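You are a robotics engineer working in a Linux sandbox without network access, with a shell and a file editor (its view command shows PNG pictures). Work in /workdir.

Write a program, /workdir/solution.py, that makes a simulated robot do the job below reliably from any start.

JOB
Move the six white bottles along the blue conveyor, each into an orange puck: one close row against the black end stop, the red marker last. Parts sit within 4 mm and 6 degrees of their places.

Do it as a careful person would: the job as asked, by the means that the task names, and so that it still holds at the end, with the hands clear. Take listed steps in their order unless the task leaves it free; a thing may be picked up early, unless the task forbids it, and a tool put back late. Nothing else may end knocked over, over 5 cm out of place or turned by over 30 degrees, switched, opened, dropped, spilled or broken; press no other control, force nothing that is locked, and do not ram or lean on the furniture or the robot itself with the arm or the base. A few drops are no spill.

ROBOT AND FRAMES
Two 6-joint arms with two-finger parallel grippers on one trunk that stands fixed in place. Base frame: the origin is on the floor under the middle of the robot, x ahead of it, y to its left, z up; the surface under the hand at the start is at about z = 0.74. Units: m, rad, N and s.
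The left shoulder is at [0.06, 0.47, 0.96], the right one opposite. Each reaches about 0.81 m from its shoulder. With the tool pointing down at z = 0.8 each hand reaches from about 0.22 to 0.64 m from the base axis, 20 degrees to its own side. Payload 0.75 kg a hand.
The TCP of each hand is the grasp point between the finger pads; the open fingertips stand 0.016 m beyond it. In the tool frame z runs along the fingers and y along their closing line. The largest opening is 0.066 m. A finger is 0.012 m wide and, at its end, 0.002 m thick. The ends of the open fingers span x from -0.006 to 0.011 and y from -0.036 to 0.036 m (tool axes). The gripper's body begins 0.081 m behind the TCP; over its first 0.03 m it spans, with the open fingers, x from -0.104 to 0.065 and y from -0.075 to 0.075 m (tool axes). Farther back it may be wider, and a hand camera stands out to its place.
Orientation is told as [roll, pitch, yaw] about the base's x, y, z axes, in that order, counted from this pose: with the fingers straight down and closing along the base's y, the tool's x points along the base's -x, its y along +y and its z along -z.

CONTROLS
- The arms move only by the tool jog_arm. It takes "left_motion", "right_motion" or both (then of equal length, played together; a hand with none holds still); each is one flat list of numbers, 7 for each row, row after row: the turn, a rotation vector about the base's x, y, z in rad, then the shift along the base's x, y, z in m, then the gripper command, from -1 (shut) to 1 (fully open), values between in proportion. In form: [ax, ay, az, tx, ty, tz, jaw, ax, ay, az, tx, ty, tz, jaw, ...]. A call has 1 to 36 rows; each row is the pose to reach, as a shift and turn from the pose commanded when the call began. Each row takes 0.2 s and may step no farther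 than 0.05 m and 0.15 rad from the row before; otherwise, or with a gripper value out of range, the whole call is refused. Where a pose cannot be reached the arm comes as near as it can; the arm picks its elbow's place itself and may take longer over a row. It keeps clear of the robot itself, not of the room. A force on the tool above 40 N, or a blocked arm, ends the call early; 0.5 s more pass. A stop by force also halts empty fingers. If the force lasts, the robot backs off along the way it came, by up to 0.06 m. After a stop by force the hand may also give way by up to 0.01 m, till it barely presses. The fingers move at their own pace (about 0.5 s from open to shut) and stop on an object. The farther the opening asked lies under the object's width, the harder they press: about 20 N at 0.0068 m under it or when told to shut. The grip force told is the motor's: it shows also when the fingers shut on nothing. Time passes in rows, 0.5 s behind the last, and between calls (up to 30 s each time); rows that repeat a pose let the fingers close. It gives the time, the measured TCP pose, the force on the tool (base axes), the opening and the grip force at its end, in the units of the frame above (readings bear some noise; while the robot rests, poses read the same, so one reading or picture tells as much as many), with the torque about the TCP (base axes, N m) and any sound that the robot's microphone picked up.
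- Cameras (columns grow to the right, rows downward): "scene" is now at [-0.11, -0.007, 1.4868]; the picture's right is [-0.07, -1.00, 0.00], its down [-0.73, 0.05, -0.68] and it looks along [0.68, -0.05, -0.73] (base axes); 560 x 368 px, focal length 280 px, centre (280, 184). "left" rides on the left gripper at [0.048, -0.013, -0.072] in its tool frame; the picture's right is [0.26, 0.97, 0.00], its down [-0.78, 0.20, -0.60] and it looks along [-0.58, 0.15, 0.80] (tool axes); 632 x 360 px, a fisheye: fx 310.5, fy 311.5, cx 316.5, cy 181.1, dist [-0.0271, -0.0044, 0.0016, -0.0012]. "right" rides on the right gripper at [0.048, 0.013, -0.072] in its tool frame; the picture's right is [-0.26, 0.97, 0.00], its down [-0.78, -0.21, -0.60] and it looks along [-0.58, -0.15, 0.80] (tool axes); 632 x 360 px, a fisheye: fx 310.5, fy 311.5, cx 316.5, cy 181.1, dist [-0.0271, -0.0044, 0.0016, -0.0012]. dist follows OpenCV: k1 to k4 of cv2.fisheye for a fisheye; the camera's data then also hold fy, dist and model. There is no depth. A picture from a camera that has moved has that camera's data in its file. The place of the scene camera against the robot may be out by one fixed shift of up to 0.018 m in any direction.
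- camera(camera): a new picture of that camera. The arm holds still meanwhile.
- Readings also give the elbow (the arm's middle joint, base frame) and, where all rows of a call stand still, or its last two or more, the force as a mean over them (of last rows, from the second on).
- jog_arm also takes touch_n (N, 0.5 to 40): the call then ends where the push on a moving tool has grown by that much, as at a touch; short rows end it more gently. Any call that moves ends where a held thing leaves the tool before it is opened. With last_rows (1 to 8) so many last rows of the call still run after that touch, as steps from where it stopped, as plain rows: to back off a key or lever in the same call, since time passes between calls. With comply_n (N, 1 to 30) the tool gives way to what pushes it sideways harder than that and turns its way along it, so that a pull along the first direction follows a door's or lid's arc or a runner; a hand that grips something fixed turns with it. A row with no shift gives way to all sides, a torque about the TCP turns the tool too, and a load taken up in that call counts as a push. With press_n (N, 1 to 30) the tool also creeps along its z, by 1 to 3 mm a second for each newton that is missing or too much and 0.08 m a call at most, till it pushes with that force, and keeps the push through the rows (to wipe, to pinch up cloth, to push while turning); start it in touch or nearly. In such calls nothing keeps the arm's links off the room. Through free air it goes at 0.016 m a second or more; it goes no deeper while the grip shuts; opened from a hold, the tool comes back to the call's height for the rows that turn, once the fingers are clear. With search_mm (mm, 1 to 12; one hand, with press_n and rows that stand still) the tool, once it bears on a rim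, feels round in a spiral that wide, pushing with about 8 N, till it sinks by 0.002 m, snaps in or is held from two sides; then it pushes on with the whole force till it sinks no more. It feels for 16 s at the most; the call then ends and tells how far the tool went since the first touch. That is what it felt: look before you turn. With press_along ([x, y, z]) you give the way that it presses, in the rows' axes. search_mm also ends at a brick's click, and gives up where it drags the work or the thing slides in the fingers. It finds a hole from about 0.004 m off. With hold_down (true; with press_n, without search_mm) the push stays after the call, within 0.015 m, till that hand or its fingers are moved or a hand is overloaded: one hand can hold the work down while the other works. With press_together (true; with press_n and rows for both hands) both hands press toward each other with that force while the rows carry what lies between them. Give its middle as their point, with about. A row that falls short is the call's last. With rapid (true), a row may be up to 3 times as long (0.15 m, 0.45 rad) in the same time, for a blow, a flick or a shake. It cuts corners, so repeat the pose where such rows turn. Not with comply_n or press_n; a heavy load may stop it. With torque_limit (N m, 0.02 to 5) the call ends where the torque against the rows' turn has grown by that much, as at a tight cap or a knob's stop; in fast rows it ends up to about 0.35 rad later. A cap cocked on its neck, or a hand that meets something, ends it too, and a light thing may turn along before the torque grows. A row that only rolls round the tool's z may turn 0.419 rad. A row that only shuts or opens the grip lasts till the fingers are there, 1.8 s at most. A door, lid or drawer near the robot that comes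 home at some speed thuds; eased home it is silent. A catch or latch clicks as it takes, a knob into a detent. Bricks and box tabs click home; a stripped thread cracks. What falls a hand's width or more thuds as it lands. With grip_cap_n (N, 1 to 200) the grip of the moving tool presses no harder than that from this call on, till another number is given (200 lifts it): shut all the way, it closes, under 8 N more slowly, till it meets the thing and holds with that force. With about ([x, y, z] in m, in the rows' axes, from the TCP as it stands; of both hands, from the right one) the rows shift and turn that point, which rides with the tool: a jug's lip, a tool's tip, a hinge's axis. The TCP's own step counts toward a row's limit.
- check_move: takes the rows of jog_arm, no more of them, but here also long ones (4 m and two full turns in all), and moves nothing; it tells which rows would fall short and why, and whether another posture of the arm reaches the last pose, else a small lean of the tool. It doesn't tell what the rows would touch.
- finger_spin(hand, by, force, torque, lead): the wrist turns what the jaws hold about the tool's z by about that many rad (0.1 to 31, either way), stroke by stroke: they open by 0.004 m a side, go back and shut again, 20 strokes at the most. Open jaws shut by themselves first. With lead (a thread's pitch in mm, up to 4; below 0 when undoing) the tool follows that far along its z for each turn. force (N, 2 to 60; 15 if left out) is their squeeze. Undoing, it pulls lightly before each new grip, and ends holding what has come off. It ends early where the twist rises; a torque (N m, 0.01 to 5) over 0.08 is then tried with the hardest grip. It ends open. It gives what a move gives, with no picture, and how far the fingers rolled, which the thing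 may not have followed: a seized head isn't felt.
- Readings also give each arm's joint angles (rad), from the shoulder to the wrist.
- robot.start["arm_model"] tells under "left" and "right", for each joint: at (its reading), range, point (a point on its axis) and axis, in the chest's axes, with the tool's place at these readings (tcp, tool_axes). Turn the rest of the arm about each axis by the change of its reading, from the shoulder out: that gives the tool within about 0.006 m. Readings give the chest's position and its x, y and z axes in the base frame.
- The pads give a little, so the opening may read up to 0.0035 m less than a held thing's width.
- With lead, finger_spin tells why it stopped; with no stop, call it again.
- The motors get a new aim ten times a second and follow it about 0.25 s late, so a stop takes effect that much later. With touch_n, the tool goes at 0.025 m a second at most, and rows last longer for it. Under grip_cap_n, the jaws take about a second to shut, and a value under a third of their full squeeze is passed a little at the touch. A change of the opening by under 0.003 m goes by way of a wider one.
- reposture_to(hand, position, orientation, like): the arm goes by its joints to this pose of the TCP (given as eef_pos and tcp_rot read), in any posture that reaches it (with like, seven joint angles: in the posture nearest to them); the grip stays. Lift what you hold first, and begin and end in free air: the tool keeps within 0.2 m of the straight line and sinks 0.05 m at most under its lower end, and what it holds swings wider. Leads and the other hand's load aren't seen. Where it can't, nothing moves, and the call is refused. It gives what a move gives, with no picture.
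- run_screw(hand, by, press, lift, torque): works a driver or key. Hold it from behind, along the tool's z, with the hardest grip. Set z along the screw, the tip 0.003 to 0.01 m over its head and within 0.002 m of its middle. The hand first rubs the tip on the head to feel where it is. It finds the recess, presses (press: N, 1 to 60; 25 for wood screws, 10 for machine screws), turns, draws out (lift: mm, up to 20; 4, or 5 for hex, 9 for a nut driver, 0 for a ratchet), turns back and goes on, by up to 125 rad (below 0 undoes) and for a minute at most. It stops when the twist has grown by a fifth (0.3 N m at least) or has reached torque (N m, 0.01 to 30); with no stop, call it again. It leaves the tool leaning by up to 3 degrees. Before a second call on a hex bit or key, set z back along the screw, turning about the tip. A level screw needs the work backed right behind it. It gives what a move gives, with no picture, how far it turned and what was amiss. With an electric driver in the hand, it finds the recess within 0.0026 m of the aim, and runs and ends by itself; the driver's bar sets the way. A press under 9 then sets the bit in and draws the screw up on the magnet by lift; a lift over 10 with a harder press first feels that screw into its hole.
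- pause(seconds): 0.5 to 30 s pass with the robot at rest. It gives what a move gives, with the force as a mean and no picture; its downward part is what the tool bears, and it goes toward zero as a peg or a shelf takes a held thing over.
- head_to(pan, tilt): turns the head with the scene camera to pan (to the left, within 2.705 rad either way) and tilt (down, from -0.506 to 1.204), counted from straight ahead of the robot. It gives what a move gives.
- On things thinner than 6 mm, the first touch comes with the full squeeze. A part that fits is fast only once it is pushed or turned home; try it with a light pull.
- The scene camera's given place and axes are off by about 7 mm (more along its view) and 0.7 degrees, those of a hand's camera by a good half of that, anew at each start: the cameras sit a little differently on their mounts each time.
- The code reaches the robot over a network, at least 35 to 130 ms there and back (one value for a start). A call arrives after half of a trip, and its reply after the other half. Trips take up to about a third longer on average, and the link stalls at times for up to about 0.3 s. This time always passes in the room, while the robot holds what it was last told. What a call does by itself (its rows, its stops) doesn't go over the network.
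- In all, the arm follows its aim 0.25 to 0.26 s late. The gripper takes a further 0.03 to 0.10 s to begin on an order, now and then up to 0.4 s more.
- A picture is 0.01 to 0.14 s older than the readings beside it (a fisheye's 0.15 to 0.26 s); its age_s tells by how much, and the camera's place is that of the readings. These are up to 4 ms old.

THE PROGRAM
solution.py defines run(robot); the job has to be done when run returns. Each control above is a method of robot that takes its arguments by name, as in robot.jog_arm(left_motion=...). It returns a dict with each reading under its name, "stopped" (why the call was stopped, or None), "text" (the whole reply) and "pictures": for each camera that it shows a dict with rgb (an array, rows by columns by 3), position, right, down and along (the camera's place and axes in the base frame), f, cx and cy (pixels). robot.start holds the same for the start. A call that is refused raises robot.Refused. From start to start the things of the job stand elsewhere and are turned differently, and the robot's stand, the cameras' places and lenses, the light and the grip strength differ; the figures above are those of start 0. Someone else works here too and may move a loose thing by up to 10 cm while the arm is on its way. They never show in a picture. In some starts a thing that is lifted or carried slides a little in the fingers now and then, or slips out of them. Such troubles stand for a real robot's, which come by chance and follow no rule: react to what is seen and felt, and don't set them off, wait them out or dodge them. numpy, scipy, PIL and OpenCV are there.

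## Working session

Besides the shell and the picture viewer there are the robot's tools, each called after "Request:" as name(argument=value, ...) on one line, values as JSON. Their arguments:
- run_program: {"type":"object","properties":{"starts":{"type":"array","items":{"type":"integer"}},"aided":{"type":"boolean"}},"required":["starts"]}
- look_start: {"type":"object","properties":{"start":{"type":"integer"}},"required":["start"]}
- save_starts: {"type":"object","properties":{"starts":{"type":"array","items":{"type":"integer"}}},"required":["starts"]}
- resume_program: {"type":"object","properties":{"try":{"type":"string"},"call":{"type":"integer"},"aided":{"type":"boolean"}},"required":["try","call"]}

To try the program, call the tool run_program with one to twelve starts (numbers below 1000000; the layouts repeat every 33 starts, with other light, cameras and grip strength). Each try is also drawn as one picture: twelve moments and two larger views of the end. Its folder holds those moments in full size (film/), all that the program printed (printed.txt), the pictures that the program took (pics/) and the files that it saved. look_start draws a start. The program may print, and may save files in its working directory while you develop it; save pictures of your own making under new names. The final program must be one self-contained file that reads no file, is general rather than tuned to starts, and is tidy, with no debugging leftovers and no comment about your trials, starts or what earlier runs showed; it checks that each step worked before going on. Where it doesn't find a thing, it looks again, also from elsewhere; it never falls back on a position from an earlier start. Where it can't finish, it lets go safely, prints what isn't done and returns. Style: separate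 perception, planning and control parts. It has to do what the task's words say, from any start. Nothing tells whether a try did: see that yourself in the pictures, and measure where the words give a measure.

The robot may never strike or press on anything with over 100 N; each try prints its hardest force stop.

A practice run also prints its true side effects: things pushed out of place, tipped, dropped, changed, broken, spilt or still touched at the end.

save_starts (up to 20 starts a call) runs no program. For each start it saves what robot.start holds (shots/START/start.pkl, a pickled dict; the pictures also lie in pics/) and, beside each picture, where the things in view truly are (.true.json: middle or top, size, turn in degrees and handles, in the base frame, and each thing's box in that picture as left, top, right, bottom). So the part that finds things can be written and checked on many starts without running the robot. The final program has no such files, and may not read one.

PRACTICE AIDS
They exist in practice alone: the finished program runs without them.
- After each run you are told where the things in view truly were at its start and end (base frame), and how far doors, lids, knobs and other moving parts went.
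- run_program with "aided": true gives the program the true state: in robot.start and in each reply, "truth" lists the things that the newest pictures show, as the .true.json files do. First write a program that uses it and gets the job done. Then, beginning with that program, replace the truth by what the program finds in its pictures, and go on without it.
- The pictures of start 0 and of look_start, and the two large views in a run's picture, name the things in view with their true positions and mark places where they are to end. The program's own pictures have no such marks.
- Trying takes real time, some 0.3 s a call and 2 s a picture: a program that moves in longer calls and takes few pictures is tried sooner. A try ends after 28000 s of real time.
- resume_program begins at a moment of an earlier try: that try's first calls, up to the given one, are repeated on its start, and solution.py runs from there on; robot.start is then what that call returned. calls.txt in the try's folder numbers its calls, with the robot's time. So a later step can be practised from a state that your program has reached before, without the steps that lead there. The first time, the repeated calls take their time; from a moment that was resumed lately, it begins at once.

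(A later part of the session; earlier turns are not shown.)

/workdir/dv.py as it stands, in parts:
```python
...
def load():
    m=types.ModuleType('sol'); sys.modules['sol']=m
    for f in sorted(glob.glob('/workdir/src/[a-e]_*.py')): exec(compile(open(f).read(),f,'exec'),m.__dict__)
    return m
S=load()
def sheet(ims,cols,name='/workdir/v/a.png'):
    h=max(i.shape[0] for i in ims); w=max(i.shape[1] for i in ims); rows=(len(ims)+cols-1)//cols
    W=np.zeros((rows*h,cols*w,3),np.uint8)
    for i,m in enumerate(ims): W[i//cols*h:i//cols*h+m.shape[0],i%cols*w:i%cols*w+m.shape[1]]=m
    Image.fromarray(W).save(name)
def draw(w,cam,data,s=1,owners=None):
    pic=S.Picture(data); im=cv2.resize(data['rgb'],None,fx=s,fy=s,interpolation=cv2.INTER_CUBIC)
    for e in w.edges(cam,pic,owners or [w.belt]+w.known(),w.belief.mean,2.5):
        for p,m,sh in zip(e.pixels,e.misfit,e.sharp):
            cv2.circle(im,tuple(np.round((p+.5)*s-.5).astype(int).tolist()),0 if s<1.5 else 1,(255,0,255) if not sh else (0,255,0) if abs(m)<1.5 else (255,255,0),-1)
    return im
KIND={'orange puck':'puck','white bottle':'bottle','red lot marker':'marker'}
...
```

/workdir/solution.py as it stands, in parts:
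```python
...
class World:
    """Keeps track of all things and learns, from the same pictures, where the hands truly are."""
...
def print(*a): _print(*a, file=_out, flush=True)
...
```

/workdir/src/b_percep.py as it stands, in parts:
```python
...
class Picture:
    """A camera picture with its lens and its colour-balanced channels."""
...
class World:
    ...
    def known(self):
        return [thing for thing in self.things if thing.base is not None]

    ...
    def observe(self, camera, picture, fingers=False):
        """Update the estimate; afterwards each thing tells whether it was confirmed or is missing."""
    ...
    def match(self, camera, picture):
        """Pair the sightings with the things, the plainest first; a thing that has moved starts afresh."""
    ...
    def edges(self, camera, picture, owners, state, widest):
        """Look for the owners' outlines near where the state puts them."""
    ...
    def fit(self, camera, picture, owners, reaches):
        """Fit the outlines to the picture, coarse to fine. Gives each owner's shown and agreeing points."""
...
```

```bash
cd /workdir; cat > snap.py <<'E'
# replays a run with its own solution.py; saves the world before each look
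import sys,os,types,copy,pickle,glob,numpy as np,cv2
def loadlog(d):
    L=pickle.load(open(d+'/log.pkl','rb'))
    return L
def dec(r):
    r=dict(r)
    if r.get('pictures'): r['pictures']={c:dict(p,rgb=cv2.imdecode(np.frombuffer(p['rgb'],np.uint8),1)) for c,p in r['pictures'].items()}
    return r
class Replay:
    class Refused(Exception): pass
    def __init__(s,L): s.L=L; s.i=0; s.start=dec(L[0][2])
    def __getattr__(s,name):
        def call(**kw):
            s.i+=1
            if s.i>=len(s.L) or s.L[s.i][0]!=name: raise SystemExit('diverged at %d'%s.i)
            r=s.L[s.i][2]
            if isinstance(r,str): raise s.Refused(r)
            return dec(r)
        return call
for run in sys.argv[1:]:
    d=glob.glob(f'/workdir/runs/{run}*')[0]
    os.makedirs('/tmp/rp'+run,exist_ok=True); os.chdir('/tmp/rp'+run)
    m=types.ModuleType('sol'); sys.modules['sol']=m
    exec(compile(open(d+'/solution.py').read(),'solution.py','exec'),m.__dict__)
    R=Replay(loadlog(d)); snaps=[]
    f=m.World.observe
    def g(w,cam,pic,*a,**k):
        if not k.get('fingers'): snaps.append((R.i,cam,pickle.dumps(w)))
        return f(w,cam,pic,*a,**k)
    m.World.observe=g
    try: m.run(R)
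    except SystemExit as e: print(e)
    pickle.dump(snaps,open(d+'/snaps.pkl','wb')); print(run,len(snaps),R.i,len(R.L))
E
(time python3 snap.py 008_start0 008_start1 008_start2) > /tmp/s1.txt 2>&1 & python3 snap.py 008_start5 008_start6 008_start3; wait; cat /tmp/s1.txt; for s in 0 1 2 5 6; do echo == $s; grep -n -B2 TROUBLE runs/008_start$s/out.txt | cut -c1-130 | head -24; done
```

```text
done
008_start5 69 265 266
done
diverged at 81
008_start6 17 81 103
done
008_start3 6 18 19
done
008_start0 41 186 187
done
008_start1 18 55 56
done
008_start2 59 272 273

real	5m2.340s
user	5m11.256s
sys	0m2.061s
== 0
33-   lower [0.1, -0.8, -1.5] true [565, -360, 820] t1 err [-0.6, -1.2, 0.5] [2.1, 0.3, 1.8]
34-   63 look right ......C...... [565.4, -491.1, 802.0]
35:TROUBLE puck 2 is not seen where it was set down
--
59-111 puck 5 [428.8, -35.3, 740.0] -> ('right', [563.4, -214.4, 802.0], 0.46, [50.0, 47.0, 0.0])
60-   113 look right .....C....... [565.6, -491.6, 801.9]
61:TROUBLE puck 5 is not where it was
--
92-   173 look right .CCC.MC...C.C [565.3, -491.7, 801.7]
93-   placed true [565, -215, 856] t0 err [0.3, -0.4, -1.0] was true [563, -217, 867] t1 err [-0.5, -0.6, 0.7]
94:TROUBLE a puck is not to be seen
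--
98-   185 look scene CCCCCMCCCCCCC [565.4, -491.9, 801.6]
99-   186 look scene CCCCCMCCCCCCC [565.4, -491.9, 801.6]
100:TROUBLE a puck is not to be seen
101:TROUBLE a puck is not to be seen
102:TROUBLE a puck is not to be seen
== 1
26-40 puck 4 [434.2, -56.6, 740.0] -> ('right', [621.3, -212.2, 802.0], 0.99, [18.0, -45.0, 30.0])
27-   42 look right ....CCC...... [622.3, -338.9, 802.0]
28:TROUBLE puck 4 is not where it was
--
36-   55 look right ............. [622.3, -339.0, 801.9]
37-   55 look right ............. [622.3, -339.0, 801.9]
38:TROUBLE puck 4 sits badly in the fingers
== 2
33-   lower [-1.5, -0.6, -2.6] true [563, -261, 820] t0 err [-1.1, 2.8, -0.5] [-5.9, -2.6, 1.8]
34-   59 look right .....C....... [563.7, -388.5, 802.1]
35:TROUBLE puck 4 is not seen where it was set down
--
124-   197 look right .MCCCCC..CC.C [564.8, -388.5, 801.6]
125-   placed true [563, -216, 856] t0 err [0.6, 2.8, -1.1] was true [563, -217, 873] t1 err [0.2, 3.1, -0.4]
126:TROUBLE a puck is not to be seen
--
173-   settle [1.1, 0.5, -1.1] [-0.2, 0.5, 0.6] 3 true [543, -129, 878] t1 err [-1.9, 2.6, 1.5]
174-   lower [1.6, 2.1, 8.5] true [544, -128, 878] t1 err [-1.6, 3.4, 1.1] [2.7, 0.5, 11.6]
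175:TROUBLE bottle 5 does not go in
== 5
6-14 puck 2 [321.6, -247.3, 740.0] -> ('right', [561.1, -362.5, 801.9], 0.65, [40.0, 72.0, 0.0])
7-   16 look right ..M.CCC.....- [559.9, -391.2, 801.9]
8:TROUBLE puck 2 is not where it was
--
19-   lower [0.5, -0.3, -0.4] true [565, -358, 821] t1 err [-4.0, 0.6, 0.5] [2.3, 0.1, 2.2]
20-   38 look right ............- [561.1, -390.5, 801.9]
21:TROUBLE puck 2 is not seen where it was set down
--
36-60 puck 4 [410.3, -80.8, 740.1] -> ('right', [561.0, -262.5, 801.8], 0.55, [48.0, 52.0, 0.0])
37-   62 look right .....C......- [561.3, -391.4, 801.8]
38:TROUBLE puck 4 is not where it was
--
42-69 puck 4 [410.1, -81.0, 740.1] -> ('right', [561.0, -262.6, 801.8], 0.55, [48.0, 52.0, 0.0])
43-   71 look right .....C......- [561.3, -391.4, 801.8]
44:TROUBLE puck 4 is not where it was
--
55-   lower [-0.8, -0.7, -1.2] true [564, -259, 821] t0 err [-3.7, -1.6, -0.4] [-0.9, -0.3, 2.2]
56-   92 look right ......C.....- [561.4, -391.6, 801.8]
57:TROUBLE puck 4 is not seen where it was set down
--
170-   265 look right ..C...C.M.... [561.4, -391.0, 801.4]
171-   265 look right ..C...C...... [561.4, -391.0, 801.4]
172:TROUBLE bottle 2 sits badly in the fingers
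== 6
63-   102 look right ............. [614.4, -293.8, 802.0]
64-   102 look right ............. [614.4, -293.8, 802.0]
65:TROUBLE puck 1 sits badly in the fingers
```

```bash
cd /workdir; tail -qn1 runs/008_start*/out.txt; cat >> dv.py <<'E'
def snaps(run):
    d=glob.glob(f'/workdir/runs/{run}*')[0]
    return pickle.load(open(d+'/snaps.pkl','rb'))
_LC={}
def look(run,i,which=0):
    if run not in _LC: _LC[run]=(pickle.load(open(glob.glob(f'/workdir/runs/{run}*')[0]+'/log.pkl','rb')),snaps(run))
    L,sn=_LC[run]
    _,cam,w=[s for s in sn if s[0]==i][which]
    r=L[i][2]; p=r['pictures'][cam]
    return pickle.loads(w),cam,dict(p,rgb=cv2.imdecode(np.frombuffer(p['rgb'],np.uint8),1)),r.get('truth')
def st(w): return ''.join('-' if t.base is None else 'C' if t.confirmed else 'M' if t.missing else '.' for t in w.things)
def label(im,t):
    cv2.putText(im,str(t),(5,20),0,0.6,(255,255,0),2); return im
E
sed -i '1i import os; os.environ["OMP_NUM_THREADS"]=os.environ["OPENBLAS_NUM_THREADS"]="1"' dv.py snap.py
cat > t8.py <<'E'
from dv import *
ims=[]
for run,i in [('008_start0',63),('008_start0',113),('008_start1',42),('008_start2',59),('008_start5',38),('008_start5',62),('008_start1',55),('008_start0',173)]:
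    w,cam,d,tr=look(run,i); t=time.time(); w.observe(cam,S.Picture(d)); print(run,i,st(w),round(time.time()-t,2))
    ims.append(label(draw(w,cam,d,1),f'{run} {i}'))
sheet(ims,2)
E
python3 t8.py
```

```text
calls 187 pictures 41 real 441 cpu 25
calls 56 pictures 17 real 154 cpu 10
calls 273 pictures 59 real 777 cpu 39
calls 19 pictures 6 real 50 cpu 3
calls 266 pictures 67 real 737 cpu 42
calls 103 pictures 23 real 280 cpu 16
008_start0 63 ......C...... 0.63
008_start0 113 .....C....... 0.41
008_start1 42 ....CCC...... 0.53
008_start2 59 .....C....... 0.59
008_start5 38 ............- 0.54
008_start5 62 .....C......- 0.5
008_start1 55 ............. 0.41
008_start0 173 .CCC.MC...C.C 0.65
```

View /workdir/v/a.png

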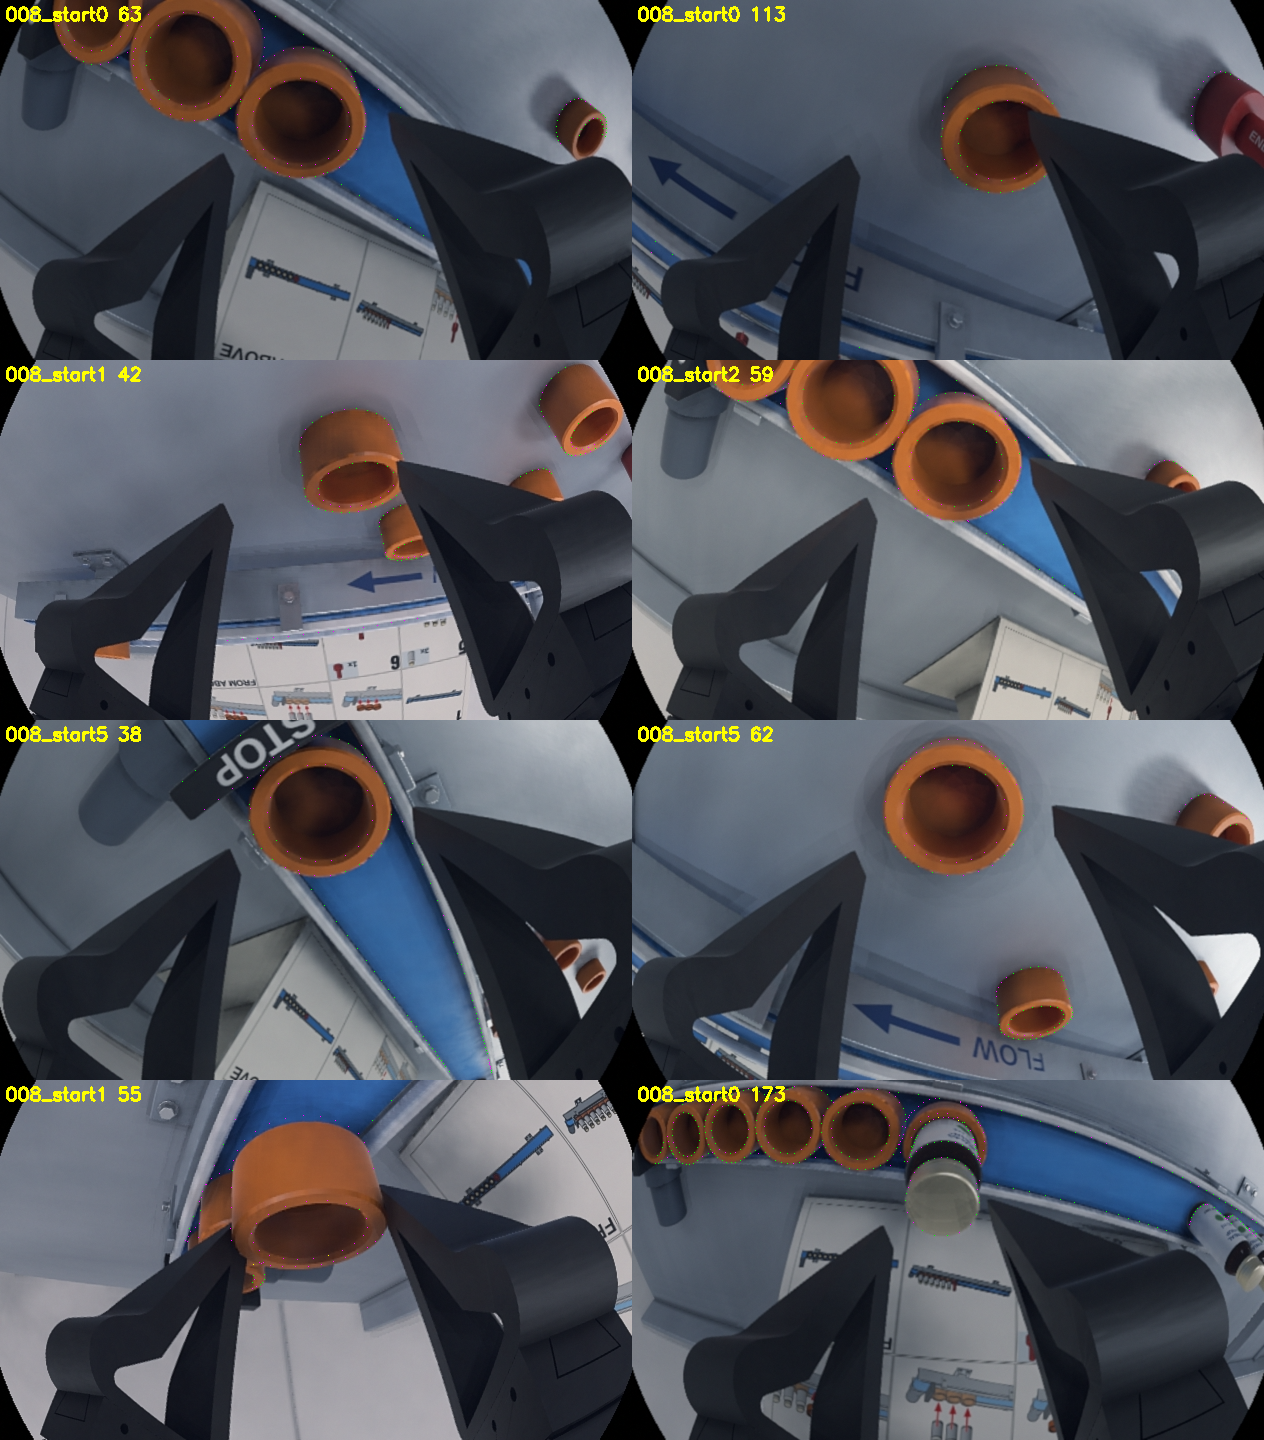

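```bash
cd /workdir; cat > t8.py <<'E'
from dv import *
ims=[]
for run,i,name in [('008_start0',63,'puck 2'),('008_start2',59,'puck 4'),('008_start5',38,'puck 2'),('008_start5',62,'puck 4'),('008_start1',55,'puck 4'),('008_start0',173,'puck 5')]:
    w,cam,d,tr=look(run,i); pic=S.Picture(d); w.match(cam,pic); w.fit(cam,pic,[w.belt]+w.known(),(16,8,4,2.5,2.5))
    t=[t for t in w.things if t.name==name][0]
    print(run,i)
    E=[e for e in w.edges(cam,pic,[w.belt]+w.known(),w.belief.mean,5) if e.owner is t]
    for e in E: print('  ',e.name,len(e.sharp),e.sharp.sum(),e.misfit[e.sharp].round(1),'scale %.1f'%(e.scale.mean()/1000))
    c=np.mean(np.vstack([e.pixels for e in E]),0).astype(int); x,y=np.clip(c-(100,90),0,(432,180))
    ims.append(draw(w,cam,d,2)[2*y:2*y+360,2*x:2*x+400])
sheet(ims,3)
E
python3 t8.py
```

```text
008_start0 63
   puck top 18 9 [ 0.7  1.2  0.1  0.1 -0.4 -0.4 -1.1 -0.7 -0.4] scale 2.5
   puck foot 12 7 [ 0.4 -0.1  0.7  0.2  0.9  1.2  1.6] scale 2.2
   puck side 4 3 [-0.1 -0.2 -0.3] scale 2.4
   puck side 4 2 [-0.6 -0.2] scale 2.4
   hole 20 10 [ 1.5  2.2 -2.2  0.3 -0.  -0.6 -0.6  0.   0.3  1. ] scale 2.6
008_start2 59
   puck top 18 15 [-0.2 -0.5 -0.1 -0.   0.1 -0.1  0.4 -0.   0.2  0.2  0.1 -0.  -0.  -0.  -0.1] scale 2.5
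   puck foot 11 4 [-0.2 -1.   0.   0.1] scale 2.2
   puck side 4 3 [-0.2 -0.1  0.2] scale 2.4
   puck side 1 0 [] scale 2.6
   hole 20 12 [ 0.4  0.2  0.7  0.7  0.5  0.2  0.4  0.2 -0.   0.1  0.7  0.4] scale 2.6
008_start5 38
   puck top 18 14 [ 0.4  0.   0.3 -0.2 -0.1 -0.  -0.7 -0.3 -0.5 -0.4 -0.2 -0.   0.  -0. ] scale 2.7
   puck foot 9 2 [1.1 0. ] scale 2.3
   puck side 4 4 [-0.  -0.3  0.1  0.1] scale 2.6
   puck side 4 2 [-1.2 -0.3] scale 2.6
   hole 20 12 [ 1.6  2.7 -3.7  0.6  0.1 -0.5 -0.9 -1.1 -0.9  0.3  0.5  0.5] scale 2.8
008_start5 62
   puck top 18 16 [-0.1 -0.   0.2 -0.   0.  -0.2  0.   0.1 -0.5 -0.6 -0.1  0.  -0.2 -0.   0.  -0.1] scale 2.7
   puck foot 12 3 [ 0.1  1.2 -1.1] scale 2.3
   puck side 4 3 [-0.6 -0.1  0.4] scale 2.5
   puck side 4 3 [-1.1 -0.1  1. ] scale 2.6
   hole 20 16 [ 1.   0.9  1.   1.1  1.5  1.6  0.3  0.1 -0.1 -0.1 -0.3 -0.4  0.   0.   0.6  0.7] scale 2.8
008_start1 55
   puck top 14 12 [-1.6 -0.1  0.  -0.2  0.1 -0.1 -0.3 -0.3 -0.5 -0.7 -0.6 -1. ] scale 2.7
   puck foot 12 11 [ 1.1  0.5 -0.  -0.4 -0.7 -1.  -0.9 -0.7 -0.3  0.   0.6] scale 3.0
   puck side 2 2 [0.1 0.1] scale 2.9
   puck side 4 3 [ 0.5 -0.6  0.4] scale 3.0
   hole 20 13 [-0.6 -0.6 -0.7 -0.7 -1.  -0.5 -0.1 -0.  -0.4 -0.6  2.7 -1.2 -0.7] scale 3.2
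008_start0 173
   puck top 9 2 [0.1 0.6] scale 1.7
   puck foot 9 3 [-0.2 -0.4 -2.2] scale 1.5
   puck side 4 2 [-0.1 -0. ] scale 1.6
   puck side 4 0 [] scale 1.6
   hole 11 6 [-2.1 -0.5  1.1  2.   0.6 -1.7] scale 1.7
```

View /workdir/v/a.png

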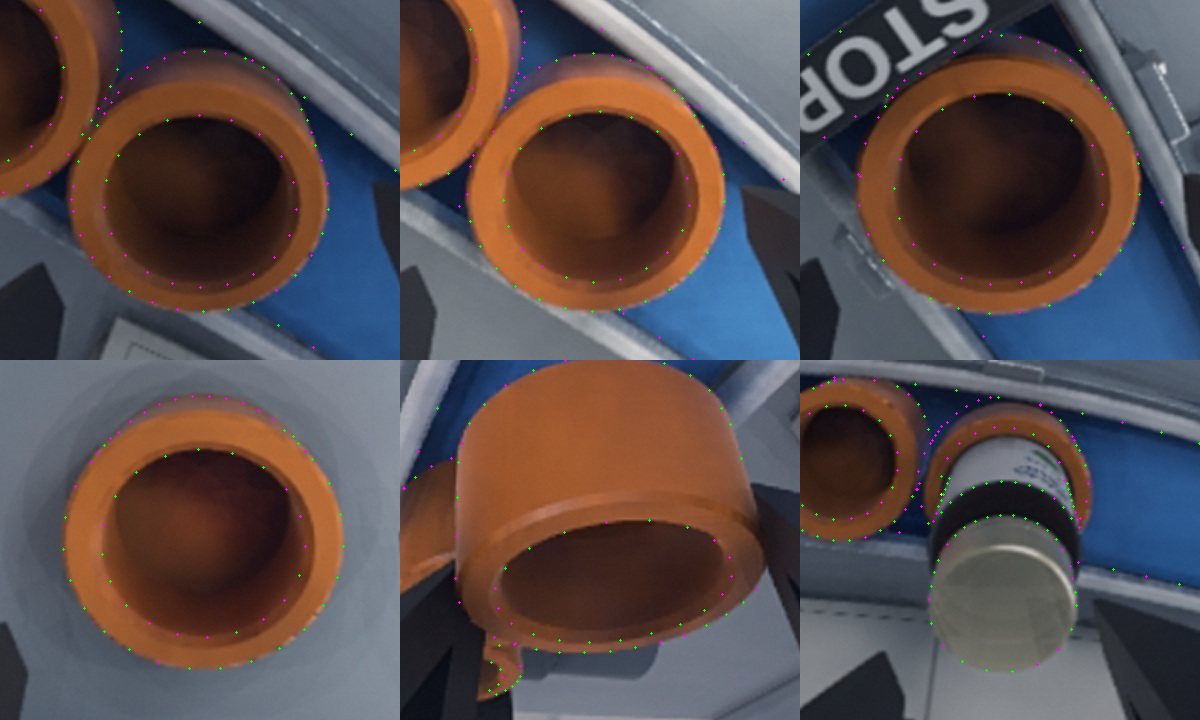

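```bash
cd /workdir; cat > tr.py <<'E'
from dv import *
run,a,b=sys.argv[1],int(sys.argv[2]),int(sys.argv[3])
L=pickle.load(open(glob.glob(f'/workdir/runs/{run}*')[0]+'/log.pkl','rb'))
hand='right'
for i in range(a,min(b+1,len(L))):
    n,k,r=L[i]
    if not isinstance(r,dict): print(i,n,r); continue
    if n=='camera': print(i,n,k['camera']); continue
    s=''
    if n=='jog_arm':
        hand='left' if 'left_motion' in k else 'right'; rows=np.array(k[hand+'_motion']).reshape(-1,7); s=f'{hand[0]} {len(rows)} {(rows[-1,3:6]*1000).round(1)} {np.degrees(rows[-1,:3]).round(1)}'
    p=np.array(r[hand+'_eef_pos'])
    near=sorted([x for x in r.get('truth') or [] if x['name'] in KIND],key=lambda x:np.linalg.norm((p-x['centre'])[:2]))[:2]
    print(i,n[:5],s,'tcp',(p*1000).round(1),'F',r[hand+'_wrist_force'],'o',r[hand+'_opening'],[(x['name'][:1],[round(v*1000) for v in x['centre']],x['tilt']) for x in near],(r['stopped'] or '')[:60])
E
python3 tr.py 008_start0 164 173; python3 tr.py 008_start2 188 197; python3 - <<'E'
import pickle
L=pickle.load(open('/workdir/runs/008_start0/log.pkl','rb')); print([x for x in L[170][2]['truth'] if 'bottle' in x['name']][0]); print(L[170][2].keys())
E
```

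```text
164 jog_a r 1 [ -1.2  -7.  -23.9] [-1.4  2.8 -0.2] tcp [ 564.8 -212.   925.7] F [4.0, 1.8, 0.9] o 0.0271 [('o', [563, -218, 816], 0), ('w', [561, -217, 878], 0)] 
165 jog_a r 1 [ 3.9  0.1 19.7] [ 1.  -2.4 -0.5] tcp [ 566.5 -212.1  929.3] F [-5.9, -2.0, -4.4] o 0.0271 [('w', [563, -217, 881], 1), ('o', [563, -218, 816], 0)] 
166 jog_a r 1 [ -3.1  -1.6 -19.7] [-1.2  2.3 -0. ] tcp [ 565.7 -213.2  925.8] F [-5.1, -2.0, 0.0] o 0.0271 [('o', [563, -218, 816], 0), ('w', [562, -218, 878], 0)] 
167 jog_a r 1 [ 3.2  2.1 19.8] [ 1.2 -2.1  0. ] tcp [ 567.7 -212.1  932.2] F [-7.7, -3.4, -3.4] o 0.0271 [('w', [564, -216, 884], 1), ('o', [563, -218, 816], 0)] 
168 jog_a r 1 [ -1.4  -0.3 -19.5] [-0.9  1.9  0. ] tcp [ 568.1 -211.3  926.5] F [-3.4, -0.8, 0.4] o 0.0271 [('w', [564, -216, 878], 0), ('o', [563, -218, 816], 0)] 
169 jog_a r 4 [0.4 0.1 6.3] [ 0.9 -1.7 -0. ] tcp [ 567.2 -212.5  914.8] F [17.3, 9.1, -0.1] o 0.0271 [('o', [564, -216, 816], 0), ('w', [563, -217, 867], 1)] 
170 jog_a r 4 [  0.8   0.  -34.9] [-0.6  1.6 -0. ] tcp [ 569.1 -211.3  903.8] F [1.4, 1.3, 6.9] o 0.0271 [('o', [566, -215, 816], 0), ('w', [565, -216, 856], 0)] 
171 jog_a r 3 [0. 0. 0.] [0. 0. 0.] tcp [ 569.2 -211.3  901.5] F [0.0, 0.1, 2.7] o 0.0354 [('o', [566, -215, 816], 0), ('w', [565, -215, 856], 0)] 
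172 jog_a r 4 [ 1.8  1.2 55.3] [ 1.3 -1.9 -0.1] tcp [ 567.8 -212.6  935.9] F [-1.8, -1.1, -3.6] o 0.0354 [('o', [566, -215, 816], 0), ('w', [565, -215, 856], 0)] 
173 camera right
188 jog_a r 3 [-0.7  4.2  6.2] [ 0.8 -2.4 -0.1] tcp [ 563.4 -213.6  925.8] F [13.9, 5.3, -1.2] o 0.0272 [('o', [564, -216, 816], 0), ('w', [562, -216, 877], 0)] 
189 jog_a r 1 [ 4.5 -2.5  8.3] [ 0.7 -0.8 -0.7] tcp [ 565.3 -212.5  930.7] F [6.3, 3.9, -2.1] o 0.0272 [('w', [564, -214, 882], 1), ('o', [564, -216, 816], 0)] 
190 jog_a r 1 [-1.8 -1.9 -3.1] [-0.7  0.4  0.6] tcp [ 564.6 -213.4  930.6] F [12.2, 6.4, -2.1] o 0.0272 [('w', [564, -215, 882], 1), ('o', [564, -216, 816], 0)] 
191 jog_a r 1 [ -1.1  -0.6 -19.7] [-1.   1.9  0.2] tcp [ 563.4 -214.6  928.2] F [-1.2, -0.8, 0.0] o 0.0272 [('o', [564, -216, 816], 0), ('w', [562, -217, 880], 0)] 
192 jog_a r 1 [ 3.6  2.6 19.1] [ 1.4 -2.  -0.6] tcp [ 564.3 -214.   929.1] F [-0.9, -0.8, -4.7] o 0.0272 [('o', [564, -216, 816], 0), ('w', [563, -216, 881], 0)] 
193 jog_a r 5 [ -2.8  -1.5 -14.9] [-0.3  0.6 -0.1] tcp [ 564.  -214.5  921.4] F [8.8, 4.2, -0.4] o 0.0272 [('o', [564, -216, 816], 0), ('w', [563, -217, 873], 1)] 
194 jog_a r 5 [ -0.2  -0.8 -33.2] [-0.7  1.4 -0.1] tcp [ 564.7 -213.6  904. ] F [0.8, 0.8, 6.5] o 0.0272 [('w', [563, -216, 856], 0), ('o', [563, -216, 816], 0)] 
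195 jog_a r 3 [0. 0. 0.] [0. 0. 0.] tcp [ 563.7 -214.4  898.4] F [2.0, 2.3, 2.0] o 0.0353 [('w', [563, -216, 856], 0), ('o', [563, -216, 816], 0)] 
196 jog_a r 4 [-3.  -0.8 49.7] [ 1.1 -1.8  0.1] tcp [ 558.6 -216.8  931.3] F [0.5, -0.3, -3.5] o 0.0353 [('w', [563, -216, 856], 0), ('o', [563, -216, 816], 0)] 
197 camera right
{'name': 'white bottle', 'centre': [0.567, 0.035, 0.85], 'size': [0.035, 0.035, 0.096], 'yaw': -62.0, 'tilt': 0, 'foot_top_z': [0.802, 0.898]}
dict_keys(['stopped', 'time_s', 'left_eef_pos', 'left_tcp_rot', 'left_wrist_force', 'left_torque', 'left_opening', 'left_grasp_force', 'left_joint angles', 'left_elbow', 'right_eef_pos', 'right_tcp_rot', 'right_wrist_force', 'right_torque', 'right_opening', 'right_grasp_force', 'right_joint angles', 'right_elbow', "right joints allow a turn about the tool's z of", 'chest position', 'chest axes', 'head pan, tilt', 'truth', 'pictures'])
```

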